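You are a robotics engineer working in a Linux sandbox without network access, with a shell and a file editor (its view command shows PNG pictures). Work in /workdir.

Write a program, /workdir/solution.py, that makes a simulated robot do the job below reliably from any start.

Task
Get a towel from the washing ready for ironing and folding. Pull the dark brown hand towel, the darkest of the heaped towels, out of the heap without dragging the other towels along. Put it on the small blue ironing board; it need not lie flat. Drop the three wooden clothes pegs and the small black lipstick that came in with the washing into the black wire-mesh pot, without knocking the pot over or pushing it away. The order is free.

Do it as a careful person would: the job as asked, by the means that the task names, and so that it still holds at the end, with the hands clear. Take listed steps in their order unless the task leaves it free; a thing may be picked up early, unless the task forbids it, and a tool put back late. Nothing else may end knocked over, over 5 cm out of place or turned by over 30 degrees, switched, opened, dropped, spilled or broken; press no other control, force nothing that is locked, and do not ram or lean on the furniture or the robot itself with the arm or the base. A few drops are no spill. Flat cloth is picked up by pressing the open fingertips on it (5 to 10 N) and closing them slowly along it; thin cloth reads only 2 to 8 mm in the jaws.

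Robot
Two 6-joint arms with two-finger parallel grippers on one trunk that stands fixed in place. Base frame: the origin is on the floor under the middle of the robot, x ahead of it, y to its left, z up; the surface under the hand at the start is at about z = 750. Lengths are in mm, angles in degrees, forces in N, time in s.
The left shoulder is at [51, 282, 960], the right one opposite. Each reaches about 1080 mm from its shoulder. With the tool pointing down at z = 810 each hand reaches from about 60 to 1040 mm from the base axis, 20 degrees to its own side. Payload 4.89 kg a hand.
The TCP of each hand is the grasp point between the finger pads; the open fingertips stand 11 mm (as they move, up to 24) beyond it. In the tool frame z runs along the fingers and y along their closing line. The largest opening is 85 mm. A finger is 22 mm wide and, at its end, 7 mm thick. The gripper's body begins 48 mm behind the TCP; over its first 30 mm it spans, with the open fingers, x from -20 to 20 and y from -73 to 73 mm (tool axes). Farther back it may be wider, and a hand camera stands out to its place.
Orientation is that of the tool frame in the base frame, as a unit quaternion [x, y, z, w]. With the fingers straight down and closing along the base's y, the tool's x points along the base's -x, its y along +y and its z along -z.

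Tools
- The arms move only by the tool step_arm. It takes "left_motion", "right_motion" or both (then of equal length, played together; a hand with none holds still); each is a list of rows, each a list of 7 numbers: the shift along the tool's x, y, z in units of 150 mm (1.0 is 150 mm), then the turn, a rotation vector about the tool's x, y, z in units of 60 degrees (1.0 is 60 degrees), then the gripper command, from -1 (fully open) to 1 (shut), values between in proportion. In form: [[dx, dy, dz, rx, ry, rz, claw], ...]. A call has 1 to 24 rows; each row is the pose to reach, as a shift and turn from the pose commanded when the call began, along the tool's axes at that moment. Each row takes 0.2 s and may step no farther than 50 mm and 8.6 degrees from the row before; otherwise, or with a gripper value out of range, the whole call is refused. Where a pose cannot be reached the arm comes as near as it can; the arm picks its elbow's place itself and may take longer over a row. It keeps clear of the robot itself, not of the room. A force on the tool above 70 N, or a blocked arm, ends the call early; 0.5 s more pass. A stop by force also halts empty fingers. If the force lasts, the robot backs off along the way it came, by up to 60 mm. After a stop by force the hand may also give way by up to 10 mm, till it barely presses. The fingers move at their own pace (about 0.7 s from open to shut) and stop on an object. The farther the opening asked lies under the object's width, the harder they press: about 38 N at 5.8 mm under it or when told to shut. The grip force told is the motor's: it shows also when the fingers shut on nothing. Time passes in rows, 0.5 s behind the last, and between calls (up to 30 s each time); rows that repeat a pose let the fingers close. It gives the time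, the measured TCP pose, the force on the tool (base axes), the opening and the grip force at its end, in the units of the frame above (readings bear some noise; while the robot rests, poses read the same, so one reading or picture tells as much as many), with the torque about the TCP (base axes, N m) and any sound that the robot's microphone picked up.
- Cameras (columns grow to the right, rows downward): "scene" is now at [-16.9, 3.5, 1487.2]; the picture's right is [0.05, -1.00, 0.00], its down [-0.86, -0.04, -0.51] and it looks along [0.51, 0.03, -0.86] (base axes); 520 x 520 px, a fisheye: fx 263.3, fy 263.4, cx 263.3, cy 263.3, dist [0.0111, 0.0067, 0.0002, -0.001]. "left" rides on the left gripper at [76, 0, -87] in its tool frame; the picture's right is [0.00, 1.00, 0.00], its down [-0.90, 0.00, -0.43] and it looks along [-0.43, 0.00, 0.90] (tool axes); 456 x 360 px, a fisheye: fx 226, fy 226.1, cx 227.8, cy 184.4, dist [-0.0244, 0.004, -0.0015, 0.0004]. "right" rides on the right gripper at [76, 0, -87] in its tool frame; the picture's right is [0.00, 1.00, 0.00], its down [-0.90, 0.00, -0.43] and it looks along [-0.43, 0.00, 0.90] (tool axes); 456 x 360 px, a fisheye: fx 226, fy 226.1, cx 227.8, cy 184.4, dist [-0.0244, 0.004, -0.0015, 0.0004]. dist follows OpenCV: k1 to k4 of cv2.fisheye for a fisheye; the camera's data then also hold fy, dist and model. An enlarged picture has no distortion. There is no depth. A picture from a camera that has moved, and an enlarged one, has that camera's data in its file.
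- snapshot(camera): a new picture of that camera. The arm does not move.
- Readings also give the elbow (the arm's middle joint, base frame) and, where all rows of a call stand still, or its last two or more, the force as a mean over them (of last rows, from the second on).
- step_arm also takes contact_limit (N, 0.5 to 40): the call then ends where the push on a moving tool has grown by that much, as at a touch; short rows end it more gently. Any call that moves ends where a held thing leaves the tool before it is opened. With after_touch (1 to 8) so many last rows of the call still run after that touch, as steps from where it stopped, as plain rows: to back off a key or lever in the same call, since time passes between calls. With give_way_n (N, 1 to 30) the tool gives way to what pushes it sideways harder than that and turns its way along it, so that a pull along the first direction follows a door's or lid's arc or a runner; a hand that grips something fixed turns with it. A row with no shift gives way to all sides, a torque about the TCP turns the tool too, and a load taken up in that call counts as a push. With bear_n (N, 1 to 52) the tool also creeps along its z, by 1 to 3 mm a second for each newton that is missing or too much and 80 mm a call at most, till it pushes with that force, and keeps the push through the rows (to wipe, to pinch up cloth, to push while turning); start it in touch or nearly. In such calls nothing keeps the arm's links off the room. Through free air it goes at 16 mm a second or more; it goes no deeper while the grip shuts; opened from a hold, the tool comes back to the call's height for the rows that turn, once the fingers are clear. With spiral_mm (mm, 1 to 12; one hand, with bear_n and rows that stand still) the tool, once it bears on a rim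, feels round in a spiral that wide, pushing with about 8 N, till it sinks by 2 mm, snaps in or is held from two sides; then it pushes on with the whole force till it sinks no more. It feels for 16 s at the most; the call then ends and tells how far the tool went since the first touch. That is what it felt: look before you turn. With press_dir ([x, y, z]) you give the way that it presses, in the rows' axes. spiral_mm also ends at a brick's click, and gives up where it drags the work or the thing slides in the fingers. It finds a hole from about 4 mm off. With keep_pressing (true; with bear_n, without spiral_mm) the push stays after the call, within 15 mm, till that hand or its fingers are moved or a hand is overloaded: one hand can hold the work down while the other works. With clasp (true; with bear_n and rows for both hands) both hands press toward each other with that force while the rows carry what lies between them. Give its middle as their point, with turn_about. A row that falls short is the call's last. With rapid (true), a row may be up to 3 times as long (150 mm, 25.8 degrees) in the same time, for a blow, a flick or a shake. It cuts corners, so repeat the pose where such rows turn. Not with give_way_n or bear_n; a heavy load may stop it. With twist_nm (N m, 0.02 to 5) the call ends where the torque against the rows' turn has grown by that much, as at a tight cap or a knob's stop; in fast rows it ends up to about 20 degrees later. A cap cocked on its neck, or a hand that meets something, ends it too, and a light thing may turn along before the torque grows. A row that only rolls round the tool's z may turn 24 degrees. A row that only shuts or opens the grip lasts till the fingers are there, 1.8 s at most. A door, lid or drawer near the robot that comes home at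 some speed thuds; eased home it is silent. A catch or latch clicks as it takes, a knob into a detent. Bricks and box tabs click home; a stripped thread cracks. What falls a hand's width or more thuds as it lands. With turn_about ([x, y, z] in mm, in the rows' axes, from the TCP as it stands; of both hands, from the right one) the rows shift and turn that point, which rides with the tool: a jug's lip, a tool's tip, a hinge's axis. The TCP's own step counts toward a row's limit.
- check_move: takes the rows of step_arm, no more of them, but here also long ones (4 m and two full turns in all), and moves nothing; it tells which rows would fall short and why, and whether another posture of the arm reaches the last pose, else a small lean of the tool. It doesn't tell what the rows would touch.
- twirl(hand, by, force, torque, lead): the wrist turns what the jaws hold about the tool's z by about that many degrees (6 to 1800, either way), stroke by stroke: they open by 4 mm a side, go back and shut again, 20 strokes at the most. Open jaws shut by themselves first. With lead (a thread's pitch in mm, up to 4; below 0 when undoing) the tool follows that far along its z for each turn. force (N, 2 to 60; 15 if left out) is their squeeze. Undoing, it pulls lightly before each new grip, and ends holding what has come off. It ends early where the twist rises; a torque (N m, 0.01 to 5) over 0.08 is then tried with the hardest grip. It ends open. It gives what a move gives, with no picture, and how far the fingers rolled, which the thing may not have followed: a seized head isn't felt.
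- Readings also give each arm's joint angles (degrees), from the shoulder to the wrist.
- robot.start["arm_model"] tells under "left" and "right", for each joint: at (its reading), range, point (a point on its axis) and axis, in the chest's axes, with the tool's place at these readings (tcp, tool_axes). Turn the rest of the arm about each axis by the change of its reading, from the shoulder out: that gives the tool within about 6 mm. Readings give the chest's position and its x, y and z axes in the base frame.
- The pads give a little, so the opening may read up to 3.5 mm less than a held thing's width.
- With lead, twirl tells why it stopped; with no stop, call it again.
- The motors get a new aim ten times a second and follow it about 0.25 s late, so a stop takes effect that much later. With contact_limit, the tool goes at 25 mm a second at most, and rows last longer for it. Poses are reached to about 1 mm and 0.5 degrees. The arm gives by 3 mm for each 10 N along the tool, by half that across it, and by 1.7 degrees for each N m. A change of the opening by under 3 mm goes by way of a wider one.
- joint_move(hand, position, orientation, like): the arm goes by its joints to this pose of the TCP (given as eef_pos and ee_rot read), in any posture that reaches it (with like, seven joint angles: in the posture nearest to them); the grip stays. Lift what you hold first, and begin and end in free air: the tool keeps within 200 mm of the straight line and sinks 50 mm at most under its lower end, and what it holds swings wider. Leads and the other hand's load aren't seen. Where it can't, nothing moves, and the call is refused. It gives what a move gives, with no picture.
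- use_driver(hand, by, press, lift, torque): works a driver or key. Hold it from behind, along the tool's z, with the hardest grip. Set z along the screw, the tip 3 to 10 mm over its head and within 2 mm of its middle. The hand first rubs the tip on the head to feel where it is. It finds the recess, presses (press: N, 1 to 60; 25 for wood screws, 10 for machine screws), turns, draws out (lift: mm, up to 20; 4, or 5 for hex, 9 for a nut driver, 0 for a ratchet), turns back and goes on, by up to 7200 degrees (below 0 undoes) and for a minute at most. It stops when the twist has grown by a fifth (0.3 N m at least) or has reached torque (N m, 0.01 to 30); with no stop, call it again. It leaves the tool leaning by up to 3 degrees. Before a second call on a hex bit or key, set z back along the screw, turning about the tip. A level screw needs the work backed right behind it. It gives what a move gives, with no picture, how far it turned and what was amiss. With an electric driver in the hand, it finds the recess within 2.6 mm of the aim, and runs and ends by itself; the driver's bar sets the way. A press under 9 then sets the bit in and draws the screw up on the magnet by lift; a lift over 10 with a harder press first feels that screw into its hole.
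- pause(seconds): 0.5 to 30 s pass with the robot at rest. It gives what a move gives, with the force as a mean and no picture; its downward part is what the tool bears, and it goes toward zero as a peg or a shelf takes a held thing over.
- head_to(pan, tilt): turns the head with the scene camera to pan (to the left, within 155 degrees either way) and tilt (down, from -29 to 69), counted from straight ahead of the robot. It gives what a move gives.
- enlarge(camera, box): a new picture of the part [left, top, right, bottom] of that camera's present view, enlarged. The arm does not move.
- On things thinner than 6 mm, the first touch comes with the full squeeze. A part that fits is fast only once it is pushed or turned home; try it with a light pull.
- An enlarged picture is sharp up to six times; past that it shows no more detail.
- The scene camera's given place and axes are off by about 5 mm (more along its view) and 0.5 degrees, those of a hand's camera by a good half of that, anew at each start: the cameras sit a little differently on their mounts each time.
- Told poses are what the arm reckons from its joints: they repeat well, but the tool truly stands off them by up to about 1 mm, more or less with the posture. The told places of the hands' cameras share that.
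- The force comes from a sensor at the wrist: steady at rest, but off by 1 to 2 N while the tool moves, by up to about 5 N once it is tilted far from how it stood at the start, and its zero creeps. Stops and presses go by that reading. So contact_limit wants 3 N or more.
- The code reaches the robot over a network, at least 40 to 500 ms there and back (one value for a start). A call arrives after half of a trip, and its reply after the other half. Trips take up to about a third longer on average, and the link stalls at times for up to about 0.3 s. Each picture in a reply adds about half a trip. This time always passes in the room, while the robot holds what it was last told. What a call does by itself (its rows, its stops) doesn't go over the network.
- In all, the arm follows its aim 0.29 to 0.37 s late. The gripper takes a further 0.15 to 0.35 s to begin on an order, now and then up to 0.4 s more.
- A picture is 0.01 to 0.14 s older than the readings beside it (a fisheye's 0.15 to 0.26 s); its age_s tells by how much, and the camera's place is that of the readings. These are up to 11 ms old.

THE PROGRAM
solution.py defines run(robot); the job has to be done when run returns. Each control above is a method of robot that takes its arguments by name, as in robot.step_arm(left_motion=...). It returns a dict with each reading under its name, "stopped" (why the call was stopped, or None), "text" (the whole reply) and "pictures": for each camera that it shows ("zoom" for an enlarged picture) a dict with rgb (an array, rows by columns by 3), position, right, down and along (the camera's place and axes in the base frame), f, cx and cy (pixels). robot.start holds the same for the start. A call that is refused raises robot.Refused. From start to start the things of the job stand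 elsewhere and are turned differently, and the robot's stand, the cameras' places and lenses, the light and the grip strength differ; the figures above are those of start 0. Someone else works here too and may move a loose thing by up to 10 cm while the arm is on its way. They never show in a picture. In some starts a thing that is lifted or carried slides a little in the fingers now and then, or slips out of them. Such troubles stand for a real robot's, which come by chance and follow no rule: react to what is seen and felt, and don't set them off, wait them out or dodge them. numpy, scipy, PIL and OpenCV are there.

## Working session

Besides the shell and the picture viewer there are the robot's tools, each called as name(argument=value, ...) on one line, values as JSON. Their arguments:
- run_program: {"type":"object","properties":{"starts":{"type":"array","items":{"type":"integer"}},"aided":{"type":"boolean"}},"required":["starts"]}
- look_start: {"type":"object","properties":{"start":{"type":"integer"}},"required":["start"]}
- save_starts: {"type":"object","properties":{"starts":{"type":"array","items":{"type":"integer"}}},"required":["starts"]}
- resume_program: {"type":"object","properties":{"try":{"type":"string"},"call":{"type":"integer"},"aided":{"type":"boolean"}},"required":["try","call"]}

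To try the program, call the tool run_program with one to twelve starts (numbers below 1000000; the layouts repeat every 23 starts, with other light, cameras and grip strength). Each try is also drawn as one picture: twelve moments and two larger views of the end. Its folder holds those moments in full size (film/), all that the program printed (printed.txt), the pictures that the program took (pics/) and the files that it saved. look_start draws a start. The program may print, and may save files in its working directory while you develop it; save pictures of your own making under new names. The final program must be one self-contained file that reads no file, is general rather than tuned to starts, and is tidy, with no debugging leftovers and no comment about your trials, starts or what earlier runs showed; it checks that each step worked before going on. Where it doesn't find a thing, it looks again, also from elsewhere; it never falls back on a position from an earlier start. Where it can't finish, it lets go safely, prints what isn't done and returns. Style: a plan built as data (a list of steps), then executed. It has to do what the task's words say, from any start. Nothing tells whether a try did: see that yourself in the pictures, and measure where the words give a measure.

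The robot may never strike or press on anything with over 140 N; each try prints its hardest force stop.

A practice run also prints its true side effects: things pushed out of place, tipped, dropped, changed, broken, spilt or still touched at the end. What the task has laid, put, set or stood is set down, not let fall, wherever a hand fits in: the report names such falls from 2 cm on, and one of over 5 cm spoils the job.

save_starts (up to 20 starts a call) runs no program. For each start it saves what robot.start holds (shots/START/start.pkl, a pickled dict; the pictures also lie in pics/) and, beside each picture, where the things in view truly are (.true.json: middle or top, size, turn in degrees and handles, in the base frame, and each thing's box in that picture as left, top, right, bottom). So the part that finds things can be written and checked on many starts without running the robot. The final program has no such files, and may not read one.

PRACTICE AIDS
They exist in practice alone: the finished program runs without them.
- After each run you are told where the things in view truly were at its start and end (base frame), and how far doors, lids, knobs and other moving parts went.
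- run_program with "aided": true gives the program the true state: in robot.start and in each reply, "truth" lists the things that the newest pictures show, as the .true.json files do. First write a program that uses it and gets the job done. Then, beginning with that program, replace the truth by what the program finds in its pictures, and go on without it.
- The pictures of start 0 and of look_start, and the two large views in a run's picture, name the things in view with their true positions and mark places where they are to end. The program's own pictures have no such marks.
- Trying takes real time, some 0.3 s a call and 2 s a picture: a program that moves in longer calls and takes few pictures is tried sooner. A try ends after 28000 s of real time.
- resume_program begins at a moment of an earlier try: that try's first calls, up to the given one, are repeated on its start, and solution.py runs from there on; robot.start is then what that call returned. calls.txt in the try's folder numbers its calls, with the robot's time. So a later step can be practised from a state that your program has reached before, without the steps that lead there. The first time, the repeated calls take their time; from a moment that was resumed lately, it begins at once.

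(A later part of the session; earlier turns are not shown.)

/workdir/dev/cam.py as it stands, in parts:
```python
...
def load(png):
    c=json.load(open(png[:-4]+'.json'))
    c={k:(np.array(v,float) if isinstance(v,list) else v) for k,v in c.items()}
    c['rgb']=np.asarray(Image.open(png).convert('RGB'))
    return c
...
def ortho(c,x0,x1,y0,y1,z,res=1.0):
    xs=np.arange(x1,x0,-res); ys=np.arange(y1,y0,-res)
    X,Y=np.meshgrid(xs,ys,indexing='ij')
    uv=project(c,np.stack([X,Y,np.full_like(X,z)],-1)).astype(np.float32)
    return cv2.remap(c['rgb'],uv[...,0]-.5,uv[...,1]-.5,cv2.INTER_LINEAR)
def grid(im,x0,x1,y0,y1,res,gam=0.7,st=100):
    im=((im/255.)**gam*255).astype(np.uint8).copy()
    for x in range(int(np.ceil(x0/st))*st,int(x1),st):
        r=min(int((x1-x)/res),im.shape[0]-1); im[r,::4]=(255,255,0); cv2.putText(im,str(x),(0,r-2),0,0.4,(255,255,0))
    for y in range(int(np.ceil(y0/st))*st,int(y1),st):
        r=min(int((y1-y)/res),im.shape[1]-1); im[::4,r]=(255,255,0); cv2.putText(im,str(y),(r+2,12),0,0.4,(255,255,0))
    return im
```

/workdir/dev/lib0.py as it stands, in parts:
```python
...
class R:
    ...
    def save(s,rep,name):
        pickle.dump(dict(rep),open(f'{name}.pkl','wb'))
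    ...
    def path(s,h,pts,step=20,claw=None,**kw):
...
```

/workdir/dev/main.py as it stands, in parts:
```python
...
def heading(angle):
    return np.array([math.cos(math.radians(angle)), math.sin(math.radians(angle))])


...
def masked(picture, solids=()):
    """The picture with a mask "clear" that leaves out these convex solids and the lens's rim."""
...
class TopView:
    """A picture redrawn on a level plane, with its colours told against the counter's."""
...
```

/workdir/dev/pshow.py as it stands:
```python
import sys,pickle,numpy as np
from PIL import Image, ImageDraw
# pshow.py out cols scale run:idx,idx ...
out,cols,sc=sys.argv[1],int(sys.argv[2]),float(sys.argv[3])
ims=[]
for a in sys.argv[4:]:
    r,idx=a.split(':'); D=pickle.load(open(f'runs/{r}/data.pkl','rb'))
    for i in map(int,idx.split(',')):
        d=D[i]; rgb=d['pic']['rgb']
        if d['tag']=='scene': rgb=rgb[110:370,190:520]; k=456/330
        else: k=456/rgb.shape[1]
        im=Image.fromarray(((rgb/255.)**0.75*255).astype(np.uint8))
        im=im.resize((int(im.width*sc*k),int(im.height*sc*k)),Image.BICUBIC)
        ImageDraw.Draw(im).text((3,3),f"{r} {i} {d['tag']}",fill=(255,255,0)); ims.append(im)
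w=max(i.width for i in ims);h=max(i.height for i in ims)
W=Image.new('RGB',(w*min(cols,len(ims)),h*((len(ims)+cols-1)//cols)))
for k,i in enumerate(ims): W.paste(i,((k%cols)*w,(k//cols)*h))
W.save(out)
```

View /workdir/v/a.png

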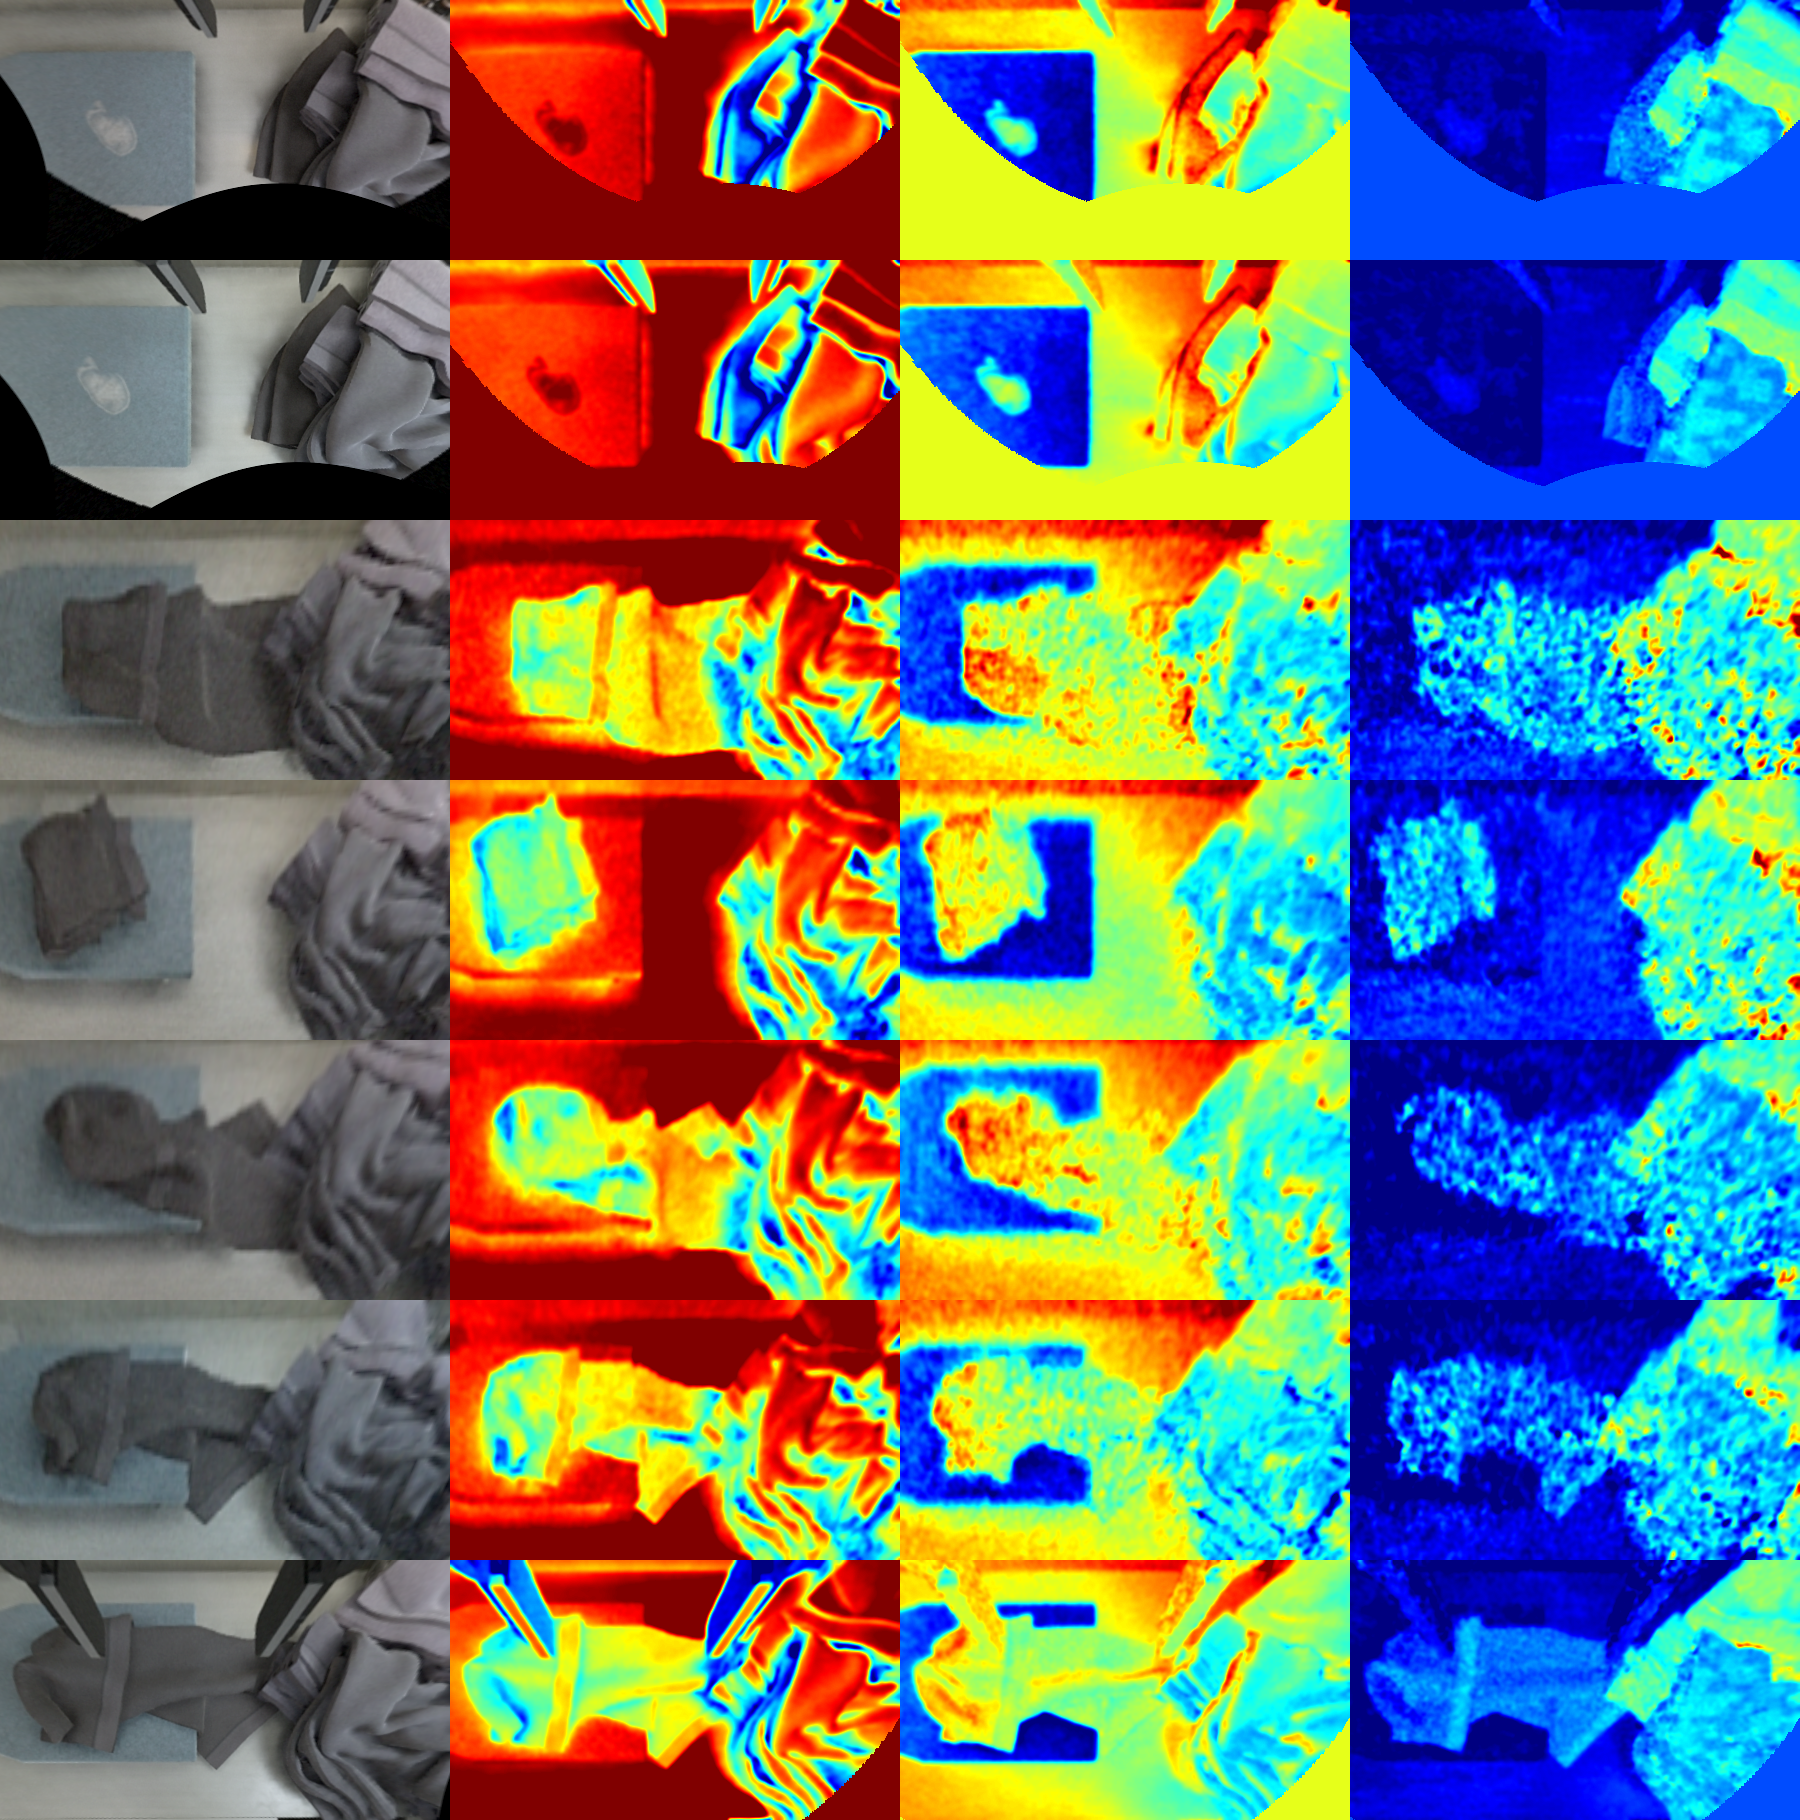

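```bash
cd /workdir; cat > dev/t6.py <<'EOF'
import sys; sys.path.insert(0,'dev')
from main import *
import pickle, cam
from PIL import Image
d=pickle.load(open('runs/007_start22/data.pkl','rb'))[32]
o=np.array([50,50])
x0,x1,y0,y1=660,1060,-580,-300; res=0.5
im=cam.ortho(d['pic'],x0+o[0],x1+o[0],y0+o[1],y1+o[1],770,res)
im=cam.grid(np.clip(im*1.6,0,255).astype(np.uint8),x0,x1,y0,y1,res,0.7,50)
for (x,y,yaw,c) in [(775,-405,0,(0,255,0)),(818.5,-427,-40,(0,255,0)),(793,-429,-40,(255,0,0)),(905,-438,0,(255,0,0)),(916,-446,0,(255,0,0))]:
    for s in(-1,1):
        P=[np.array([x,y])+s*b*heading(yaw+90)+a*heading(yaw) for a,b in((-11,33),(11,33),(11,40),(-11,40))]
        cv2.polylines(im,[np.array([((y1-p[1])/res,(x1-p[0])/res) for p in P],np.int32)],True,c,1)
d=pickle.load(open('runs/006_start0/data.pkl','rb'))[3]
im2=cv2.resize(np.clip((d['pic']['rgb'][60:300,130:330]/255.)**0.55*330,0,255).astype(np.uint8),None,fx=800/240,fy=800/240,interpolation=cv2.INTER_CUBIC)
Image.fromarray(np.hstack([im,im2[:800]])).save('v/a.png')
EOF
python dev/t6.py; sed -n 208,227p runs/007_start7/printed.txt | cut -c1-110; sed -n 178,186p runs/007_start22/printed.txt | cut -c1-110
```

```text
#127 pic35 right [('dark brown', [888, -451, 763]), ('slate grey', [766, -523, 816]), ('dark mauve', [793, -59
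    find_towels ([932.0, -429.0], 27024)
    choose_pinch (array([ 868.5, -377. ]), -40)
#128 r t 211.6 [868.3, -376.1, 909.6] F [0.5, -0.4, 0.0] gap 66.0 J [-6, 48, 0, 55, 103, 90, 34] 
#129 r t 215.5 [868.6, -377.1, 829.5] F [0.6, 0.0, 0.4] gap 66.0 J [-6, 52, 0, 60, 112, 90, 34] 
#130 r t 218.4 [868.8, -377.3, 786.5] F [0.0, 0.5, 2.9] gap 66.4 J [-6, 55, 0, 61, 116, 90, 33] stopped in row
#131 r t 222.5 [868.3, -378.0, 790.8] F [0.2, -2.4, 7.5] gap 18.8 J [-6, 55, 0, 62, 117, 90, 33] 
#132 r t 226.5 [869.2, -389.3, 1017.4] F [0.1, 0.1, -1.4] gap 16.8 J [-7, 43, 0, 49, 96, 90, 8] 
#133 r t 229.7 [867.9, -397.3, 1178.9] F [0.4, -0.5, -1.8] gap 16.4 J [-8, 42, 0, 30, 82, 88, -10] 
#134 pic36 scene [('dark brown', [893, -400, 1062]), ('slate grey', [774, -515, 804]), ('dark mauve', [799, -5
    find_board ([722.5, -185.0], [1025.0, 310.0], 133172)
#135 r t 233.0 [829.1, -92.6, 1181.3] F [0.2, -0.7, -1.3] gap 15.6 J [13, 43, 0, 29, 87, 87, -10] 
#136 r t 237.0 [839.4, 53.6, 934.3] F [1.0, 0.4, 0.1] gap 15.6 J [23, 61, 0, 31, 101, 89, -8] 
#137 r t 238.1 [838.4, 67.4, 920.1] F [0.4, -0.6, -0.2] gap 15.6 J [23, 62, 0, 31, 103, 88, -9] 
#138 r t 240.9 [838.0, 67.9, 880.6] F [0.1, -0.1, 2.0] gap 14.0 J [23, 63, 0, 35, 108, 89, -8] stopped in row 
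#139 r t 242.0 [838.1, 66.7, 888.5] F [0.6, 0.4, -0.1] gap 14.0 J [23, 63, 0, 34, 106, 88, -8] 
#140 r t 243.7 [837.9, 67.0, 888.4] F [0.5, -0.5, 0.0] gap 66.4 J [23, 63, 0, 34, 106, 88, -9] 
#141 r t 245.7 [839.5, 68.2, 979.4] F [-0.2, -0.2, -0.4] gap 66.4 J [23, 64, 0, 19, 92, 88, -9] 
#142 r t 249.6 [564.3, -456.6, 1132.6] F [-0.3, 0.7, 0.0] gap 66.4 J [-20, -2, 0, 94, 94, 89, -28] 
#143 r t 251.5 [480.5, -619.3, 1179.8] F [0.7, 0.5, 0.4] gap 66.4 J [-42, -6, 0, 90, 84, 90, -42] 
#111 pic32 right [('dark brown', [888, -451, 763]), ('slate grey', [766, -523, 816]), ('dark mauve', [793, -59
    find_towels ([877.0, -388.0], 21436)
    choose_pinch (array([ 843., -379.]), -40)
#112 r t 192.3 [842.9, -378.7, 909.5] F [-0.1, 0.0, 0.4] gap 66.0 J [-7, 44, 0, 62, 107, 90, 33] 
#113 r t 196.3 [843.8, -378.7, 830.0] F [0.0, 0.1, 0.3] gap 66.0 J [-7, 49, 0, 67, 115, 90, 33] 
#114 r t 199.1 [843.3, -379.2, 789.7] F [-0.3, 0.5, 2.3] gap 66.5 J [-7, 51, 0, 68, 120, 90, 33] stopped in ro
#115 r t 205.3 [843.3, -379.8, 791.0] F [0.1, 0.2, 7.5] gap 12.4 J [-7, 51, 0, 69, 120, 90, 33] 
#116 r t 209.3 [843.7, -391.4, 1017.4] F [0.3, 0.6, -1.9] gap 11.5 J [-8, 40, 0, 54, 96, 90, 8] 
#117 r t 212.5 [843.9, -399.7, 1179.8] F [0.1, -0.3, -2.5] gap 11.2 J [-9, 42, 0, 27, 74, 89, -10] 
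```

View /workdir/v/a.png

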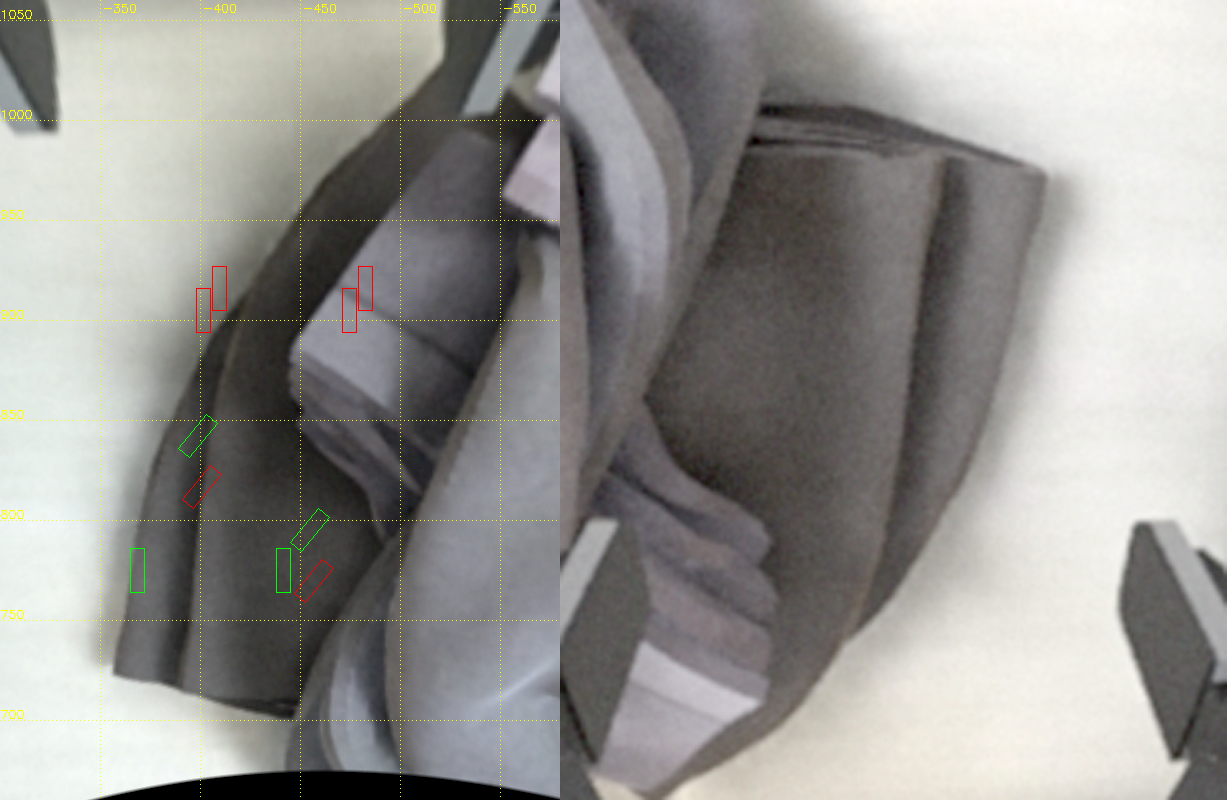

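```bash
cd /workdir; cat > dev/t7.py <<'EOF'
import sys; sys.path.insert(0,'dev')
from main import *
import pickle, json
def stats(pic,o,polys,z=780):
    v=TopView(pic,z,(o+(560,-750),o+(1080,150)),2.0,8.0); out=[]
    for name,P in polys:
        m=np.zeros(v.light.shape,np.uint8); cv2.fillPoly(m,[((np.array(P)-(560,-750))/2)[:,::-1].astype(np.int32)],1); m=(m>0)&v.seen
        if m.sum()<20: out.append(f'{name} -'); continue
        f=v.warmth-v.purple
        out.append(f"{name} L{np.median(v.light[m]):.2f} P{np.median(v.purple[m]):.3f} f"+'/'.join(f'{q:.3f}' for q in np.percentile(f[m],[10,50,90])))
    return ' | '.join(out)
heap=('heap',[(650,-540),(900,-560),(900,-700),(650,-700)]); dark=('dark',[(735,-380),(830,-400),(820,-445),(735,-435)]); cnt=('cnt',[(700,-280),(900,-280),(900,-320),(700,-320)])
for s in range(0,40,2):
    d=pickle.load(open(f'shots/{s}/start.pkl','rb')); T=json.load(open(f'shots/{s}/pics/000_scene.true.json'))['things']
    o=np.array([t['top'][:2] for t in T if 'board' in t['name'] and 'top' in t][0])-(820,-40)
    print(s,stats(masked(d['pictures']['scene']),o,[heap,dark,cnt]))
O={'0':(0,0),'7':(50,50),'13':(100,0),'22':(50,50)}
for r,i,P in [('0',27,[dark]),('7',35,[dark]),('13',27,[dark]),('22',32,[dark]),('0',29,[('tail',[(640,-260),(850,-260),(850,-370),(640,-370)]),('on',[(700,0),(860,0),(860,-140),(700,-140)])]),('7',37,[('on',[(790,50),(960,50),(960,-90),(790,-90)])]),('13',29,[('tail',[(650,-260),(820,-260),(820,-370),(650,-370)])]),('22',34,[('tail',[(800,-200),(900,-200),(870,-370),(800,-370)])]),('22',36,[('tail',[(780,-200),(900,-200),(870,-340),(780,-340)])])]:
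    d=pickle.load(open(f'runs/007_start{r}/data.pkl','rb'))[i]
    print(r,i,d['tag'],stats(masked(d['pic']),np.array(O[r]),[heap]+P))
EOF
python dev/t7.py
```

```text
0 heap L-0.66 P0.053 f-0.200/-0.164/-0.088 | dark L-1.20 P0.024 f0.003/0.031/0.065 | cnt L0.22 P-0.012 f-0.021/-0.002/0.027
2 heap L-0.72 P0.056 f-0.216/-0.185/-0.124 | dark L-1.15 P0.034 f-0.026/-0.016/-0.001 | cnt L0.16 P-0.006 f-0.036/-0.024/0.003
4 heap L-0.53 P0.045 f-0.193/-0.164/-0.122 | dark L-1.22 P0.021 f0.002/0.012/0.024 | cnt L0.23 P-0.018 f-0.008/0.006/0.032
6 heap L-0.69 P0.053 f-0.192/-0.162/-0.090 | dark L-1.27 P0.033 f-0.001/0.029/0.059 | cnt L0.20 P-0.011 f-0.020/-0.002/0.020
8 heap L-0.67 P0.051 f-0.195/-0.160/-0.112 | dark L-1.19 P0.025 f-0.012/0.006/0.027 | cnt L0.23 P-0.011 f-0.008/0.007/0.032
10 heap L-0.72 P0.059 f-0.214/-0.185/-0.102 | dark L-1.22 P0.034 f-0.023/-0.005/0.018 | cnt L0.16 P-0.004 f-0.048/-0.037/-0.009
12 heap L-0.62 P0.053 f-0.233/-0.198/-0.166 | dark L-1.19 P0.029 f-0.063/-0.038/-0.020 | cnt L0.19 P-0.010 f-0.027/-0.017/0.010
14 heap L-0.73 P0.058 f-0.216/-0.185/-0.105 | dark L-1.21 P0.026 f-0.006/0.012/0.057 | cnt L0.22 P-0.005 f-0.039/-0.025/0.003
16 heap L-0.61 P0.049 f-0.146/-0.119/-0.050 | dark L-1.18 P0.016 f0.052/0.071/0.088 | cnt L0.23 P-0.014 f0.023/0.037/0.062
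18 heap L-0.54 P0.050 f-0.195/-0.173/-0.136 | dark L-1.22 P0.025 f-0.009/0.013/0.033 | cnt L0.21 P-0.012 f-0.014/0.001/0.026
20 heap L-0.90 P0.041 f-0.148/-0.109/-0.032 | dark L-1.17 P0.017 f0.003/0.045/0.081 | cnt L0.22 P-0.018 f0.032/0.048/0.067
22 heap L-0.66 P0.049 f-0.208/-0.180/-0.138 | dark L-1.27 P0.028 f-0.030/-0.018/0.002 | cnt L0.17 P-0.009 f-0.023/-0.007/0.024
24 heap L-0.63 P0.052 f-0.242/-0.213/-0.164 | dark L-1.25 P0.024 f-0.073/-0.054/-0.036 | cnt L0.23 P-0.009 f-0.030/-0.018/0.007
26 heap L-0.56 P0.041 f-0.141/-0.109/-0.076 | dark L-1.07 P0.015 f0.029/0.051/0.078 | cnt L0.26 P-0.025 f0.048/0.068/0.091
28 heap L-0.52 P0.048 f-0.156/-0.127/-0.088 | dark L-1.22 P0.022 f0.008/0.034/0.079 | cnt L0.25 P-0.013 f0.022/0.034/0.055
30 heap L-0.73 P0.054 f-0.216/-0.184/-0.119 | dark L-1.25 P0.031 f-0.043/-0.009/0.029 | cnt L0.21 P-0.007 f-0.028/-0.016/0.009
32 heap L-0.59 P0.047 f-0.198/-0.171/-0.121 | dark L-1.31 P0.020 f0.002/0.023/0.060 | cnt L0.19 P-0.018 f-0.009/0.005/0.033
34 heap L-0.70 P0.054 f-0.210/-0.178/-0.132 | dark L-1.22 P0.031 f-0.050/-0.033/-0.013 | cnt L0.20 P-0.006 f-0.003/0.006/0.033
36 heap L-0.52 P0.054 f-0.109/-0.076/-0.023 | dark L-1.10 P0.031 f0.091/0.100/0.115 | cnt L0.29 P-0.005 f0.071/0.091/0.116
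38 heap L-0.65 P0.051 f-0.193/-0.163/-0.116 | dark L-1.15 P0.025 f-0.017/0.010/0.040 | cnt L0.18 P-0.011 f-0.014/0.004/0.029
0 27 right heap L-0.40 P0.034 f-0.136/-0.099/-0.059 | dark L-1.34 P0.015 f0.004/0.028/0.065
7 35 right heap L-0.37 P0.024 f-0.146/-0.099/-0.061 | dark L-1.37 P0.001 f0.006/0.047/0.097
13 27 right heap L-0.38 P0.021 f-0.111/-0.087/-0.052 | dark L-1.41 P0.000 f0.009/0.041/0.091
22 32 right heap L-0.40 P0.021 f-0.142/-0.101/-0.069 | dark L-1.32 P-0.000 f0.012/0.035/0.079
0 29 scene heap L-0.52 P0.050 f-0.192/-0.157/-0.108 | tail L-0.62 P0.026 f-0.083/-0.044/-0.020 | on L-0.86 P0.024 f-0.061/0.010/0.069
7 37 scene heap L-0.76 P0.056 f-0.222/-0.184/-0.125 | on L-0.99 P0.025 f-0.052/-0.024/-0.003
13 29 scene heap L-0.67 P0.032 f-0.149/-0.120/-0.050 | tail L-0.60 P0.008 f-0.043/-0.025/0.022
22 34 scene heap L-0.57 P0.032 f-0.187/-0.151/-0.111 | tail L-0.71 P0.010 f-0.094/-0.056/-0.028
22 36 right heap L-0.42 P0.029 f-0.153/-0.118/-0.075 | tail L-0.79 P0.011 f-0.062/-0.040/0.006
```

```bash
cd /workdir; n=$(grep -n "Setback" runs/007_start7/printed.txt | head -1 | cut -d: -f1); sed -n "$((n-22)),$((n+12))p" runs/007_start7/printed.txt | cut -c1-260; echo ......; n=$(grep -n "Setback" runs/007_start7/printed.txt | sed -n 2p | cut -d: -f1); sed -n "$((n-19)),$((n+8))p" runs/007_start7/printed.txt | cut -c1-160; echo .....;  n=$(grep -n "Setback" runs/007_start22/printed.txt | head -1 | cut -d: -f1); sed -n "$((n-14)),$((n+10))p" runs/007_start22/printed.txt | cut -c1-160
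```

```text
    find_board ([722.5, -185.0], [1025.0, 310.0], 134369)
    find_towels ([880.0, -370.0], 8712)
#27 pic7 sceneZ 
    find_pot ([712.0, 395.0], 0.84)
    find_small_things [('clo', [483.0, 214.0], 0), ('clo', [500.0, 187.0], 7), ('lip', [684.0, 174.0], -17), ('lip', [722.0, 550.0], 39)]
    plan_grasp (2.05, 'left', [462.4, 220.2, 774.4], -30, -24, 46.0)
#28 l t 45.5 [463.5, 219.9, 920.5] F [0.9, 0.7, 1.8] gap 46.4 J [3, -6, 0, 141, 157, 79, -25] 
#29 pic8 left 
    find_pot ([698.0, 384.0], 0.64)
    find_small_things [('clo', [477.0, 209.0], -2), ('clo', [493.0, 181.0], 6)]
    plan_grasp (2.05, 'left', [456.8, 215.6, 774.4], -32, -24, 46.0)
#30 l t 47.6 [456.3, 215.9, 834.7] F [1.1, 0.3, 2.2] gap 46.4 J [3, 10, 0, 147, 177, 79, -27] 
#31 pic9 left 
    find_pot (None, 0.26)
    find_small_things [('clo', [477.0, 209.0], -4), ('clo', [493.0, 179.0], 6)]
    plan_grasp (1.55, 'left', [457.1, 213.8, 774.4], -34, -24, 46.0)
#32 l t 49.0 [457.3, 214.0, 835.5] F [1.1, 0.1, 1.7] gap 46.4 J [3, 10, 0, 147, 178, 78, -28] 
#33 l t 51.8 [457.3, 214.0, 792.2] F [0.6, 0.7, 1.8] gap 46.4 J [3, 20, 0, 148, 188, 78, -29] 
#34 l t 54.4 [457.1, 213.4, 775.0] F [0.7, 0.4, 2.5] gap 46.8 J [3, 24, 0, 148, 192, 78, -28] stopped in row 10 (left hand): the force on the tool changed by as much as was asked; the commanded pose now lies on the row's line, as far along as the tool go
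#35 l t 55.5 [457.0, 213.5, 777.7] F [0.7, 0.1, 2.2] gap 46.8 J [3, 23, 0, 148, 192, 78, -28] 
#36 l t 57.0 [456.9, 213.4, 781.6] F [0.8, 0.1, 9.4] gap 9.2 J [3, 22, 0, 148, 191, 78, -29] 
#37 l t 58.2 [457.1, 213.9, 791.2] F [1.2, -0.3, 1.8] gap 0.0 J [3, 20, 0, 148, 188, 78, -29] stopped in row 4 (left hand): the held thing left the tool; the commanded pose is now the measured one
Setback in the step to drop clothes peg 2 of 3 into the pot: it slipped out of the fingers.
#38 l t 59.8 [456.9, 213.7, 791.4] F [1.0, 0.4, 1.6] gap 36.0 J [3, 20, 0, 148, 188, 78, -29] 
#39 l t 63.1 [479.7, 359.7, 1180.2] F [0.8, -0.7, 0.4] gap 36.0 J [-10, -12, 0, 95, 83, 90, -10] 
#40 pic10 scene [('dark brown', [888, -451, 763])]
    find_board ([722.5, -185.0], [1027.5, 307.5], 134322)
    find_towels ([859.0, -360.0], 11072)
#41 pic11 sceneZ 
    find_pot ([712.0, 395.0], 0.83)
    find_small_things [('clo', [479.0, 205.0], -31), ('clo', [496.0, 162.0], -13), ('lip', [684.0, 174.0], -16), ('lip', [722.0, 550.0], 40)]
    plan_grasp (0.38, 'left', [467.1, 212.4, 773.1], 149, 0, 36.0)
#42 l t 68.1 [472.0, 253.9, 990.7] F [0.0, -0.1, -0.1] gap 36.0 J [5, -5, 0, 118, 113, 90, 113] 
#43 l t 70.3 [466.8, 212.6, 919.6] F [0.5, 0.1, 0.9] gap 36.0 J [10, 2, 0, 123, 125, 90, 158] 
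#44 pic12 left 
......
#87 pic23 sceneZ 
    find_pot ([712.0, 395.0], 0.85)
    find_small_things [('lip', [684.0, 174.0], -16), ('lip', [722.0, 550.0], 40)]
    plan_grasp (0.02, 'left', [684.0, 173.5, 773.1], -16, 0, 36.0)
#88 l t 144.9 [682.6, 173.2, 918.9] F [0.3, -0.1, 0.7] gap 36.4 J [10, 29, 0, 87, 116, 90, -6] 
#89 pic24 left 
    find_pot ([704.0, 385.0], 0.78)
    find_small_things [('lip', [678.0, 168.0], -18)]
    plan_grasp (0.0, 'left', [677.8, 167.6, 773.1], -18, 0, 36.0)
#90 l t 147.2 [678.2, 167.5, 834.5] F [0.2, -0.1, 0.4] gap 36.4 J [10, 34, 0, 92, 127, 90, -8] 
#91 pic25 left 
    find_pot (None, 0.29)
    find_small_things [('lip', [678.0, 168.0], -17)]
    plan_grasp (0.0, 'left', [677.9, 168.3, 773.1], -17, 0, 36.0)
#92 l t 148.7 [678.2, 168.7, 834.6] F [0.6, -0.4, 0.1] gap 36.4 J [10, 34, 0, 92, 127, 90, -7] 
#93 l t 151.4 [677.6, 168.5, 791.3] F [0.8, -0.3, 0.9] gap 36.4 J [11, 38, 0, 94, 132, 90, -7] 
#94 l t 154.1 [677.9, 168.7, 772.5] F [0.3, -0.2, 1.5] gap 36.8 J [11, 40, 0, 94, 134, 90, -7] stopped in row 10 (left hand): the force on the tool changed by a
#95 l t 155.2 [677.9, 168.6, 774.5] F [0.5, -0.2, 0.2] gap 36.4 J [11, 40, 0, 94, 134, 90, -7] 
#96 l t 156.7 [677.9, 168.7, 774.5] F [0.7, 0.0, 0.7] gap 0.0 J [10, 40, 0, 94, 134, 90, -7] 
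Setback in the step to drop lipstick 1 of 1 into the pot: the fingers did not shut on it.
#97 l t 158.1 [677.9, 168.7, 774.5] F [0.8, -0.3, 0.4] gap 36.0 J [10, 40, 0, 94, 134, 90, -7] 
#98 l t 161.8 [477.9, 357.0, 1180.4] F [0.5, 0.0, -0.2] gap 36.0 J [-10, -12, 0, 95, 83, 90, -10] 
#99 pic26 scene [('dark brown', [888, -451, 763])]
    find_board ([722.5, -185.0], [1025.0, 310.0], 134241)
    find_towels ([824.0, -355.0], 15012)
#100 pic27 sceneZ 
    find_pot ([712.0, 395.0], 0.84)
    find_small_things [('lip', [648.0, 229.0], -17), ('lip', [722.0, 550.0], 40)]
.....
#94 l t 162.5 [430.7, 248.6, 938.1] F [0.6, -0.4, 0.9] gap 34.0 J [30, 15, 0, 112, 91, 135, -45] 
#95 l t 166.4 [480.6, 360.8, 1180.0] F [0.1, -0.1, 0.1] gap 34.0 J [-10, -12, 0, 95, 83, 90, -10] 
#96 l t 167.4 [480.5, 359.4, 1180.1] F [0.0, 0.0, 0.0] gap 34.0 J [-10, -12, 0, 95, 83, 90, -10] 
#97 pic25 scene [('dark brown', [888, -451, 763])]
    find_board ([707.5, -177.5], [1015.0, 320.0], 135325)
    find_towels None
#98 pic26 sceneZ 
    find_pot ([420.0, 310.0], 0.78)
    find_small_things [('lip', [701.0, 553.0], 41), ('lip', [735.0, -96.0], -89)]
    plan_grasp (22.18, 'left', [729.5, -116.1, 774.4], 61, -24, 46.0)
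#99 l t 172.5 [727.1, -116.1, 918.7] F [-0.5, -0.1, -0.3] gap 46.0 J [36, 62, 0, 29, 88, 114, 98] 
#100 pic27 left 
    find_pot (None, 0.26)
    find_small_things []
Setback in the step to drop lipstick 1 of 1 into the pot: it is not where it was seen.
#101 l t 176.9 [480.4, 359.2, 1180.9] F [0.1, -0.6, -0.1] gap 46.0 J [-10, -12, 0, 95, 83, 90, -10] 
#102 l t 177.9 [480.6, 360.7, 1179.7] F [0.1, -0.8, 0.6] gap 46.0 J [-10, -12, 0, 95, 83, 90, -10] 
#103 pic28 scene [('dark brown', [888, -451, 763])]
    find_board ([710.0, -172.5], [1017.5, 320.0], 134766)
    find_towels None
#104 pic29 sceneZ 
    find_pot ([420.0, 310.0], 0.79)
    find_small_things [('lip', [701.0, 553.0], 41)]
#105 l t 180.7 [479.6, 309.8, 1030.4] F [0.1, -0.3, 0.6] gap 84.8 J [-3, -9, 0, 115, 106, 90, -3] 
#106 pic30 left 
```

```bash
cd /workdir; for s in 0 7 13 22; do grep -A1 "pic.* left" runs/007_start$s/printed.txt | grep find_pot | sed 's/.*, \(-\?[0-9.]*\))/\1/' | tr '\n' ' '; echo; grep plan_grasp runs/007_start$s/printed.txt | awk 'NR%3==0' | cut -c16-; done; python dev/pshow.py v/a.png 4 1.0 007_start0:2,3,4,5 007_start22:14,15,16,17 007_start0:26 007_start7:34 007_start13:26 007_start22:30
```

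```text
0.86 0.22 0.75 0.81 0.4 -0.3 0.75 0.8 0.82 0.54 0.76 0.81 0.37 -0.18 0.76 0.8 
(0.0, 'left', [584.9, 64.3, 773.1], 22, 0, 36.0)
(0.0, 'left', [551.5, -145.5, 773.1], 48, 0, 36.0)
(0.08, 'left', [404.4, 140.1, 773.1], -42, 0, 36.0)
(0.0, 'left', [400.1, -6.8, 773.1], -63, 0, 36.0)
-0.3 -0.3 0.79 0.83 0.64 0.26 0.39 -0.17 0.79 0.83 0.52 -0.02 0.78 0.83 0.78 0.29 0.86 0.47 0.76 0.82 
(0.0, 'left', [455.1, -131.5, 773.1], -72, 0, 36.0)
(1.55, 'left', [457.1, 213.8, 774.4], -34, -24, 46.0)
(0.25, 'left', [470.1, 206.2, 773.1], 146, 0, 36.0)
(0.0, 'left', [493.0, 156.1, 773.1], -14, 0, 36.0)
(0.0, 'left', [677.9, 168.3, 773.1], -17, 0, 36.0)
(0.0, 'left', [641.1, 223.1, 773.1], -19, 0, 36.0)
-0.01 -0.3 0.78 0.81 -0.0 0.0 0.79 0.83 -0.3 -0.3 0.77 0.82 0.72 0.3 0.8 0.81 
(0.0, 'left', [494.2, -197.4, 773.1], 62, 0, 36.0)
(0.44, 'left', [730.0, 131.1, 773.1], -87, 0, 36.0)
(0.28, 'left', [720.7, -239.2, 774.9], -78, -12, 36.0)
(0.0, 'left', [653.6, 316.7, 773.1], -59, 0, 36.0)
0.02 -0.3 0.78 0.83 0.57 0.22 0.8 0.81 0.63 0.23 0.8 0.82 0.78 0.36 0.8 0.82 0.26 
(0.0, 'left', [541.9, -69.0, 773.1], 4, 0, 36.0)
(0.0, 'left', [524.9, 173.3, 773.1], 144, 0, 36.0)
(0.37, 'left', [519.7, 257.6, 774.9], 114, -12, 36.0)
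(0.0, 'left', [590.4, 222.5, 773.1], -86, 0, 36.0)
```

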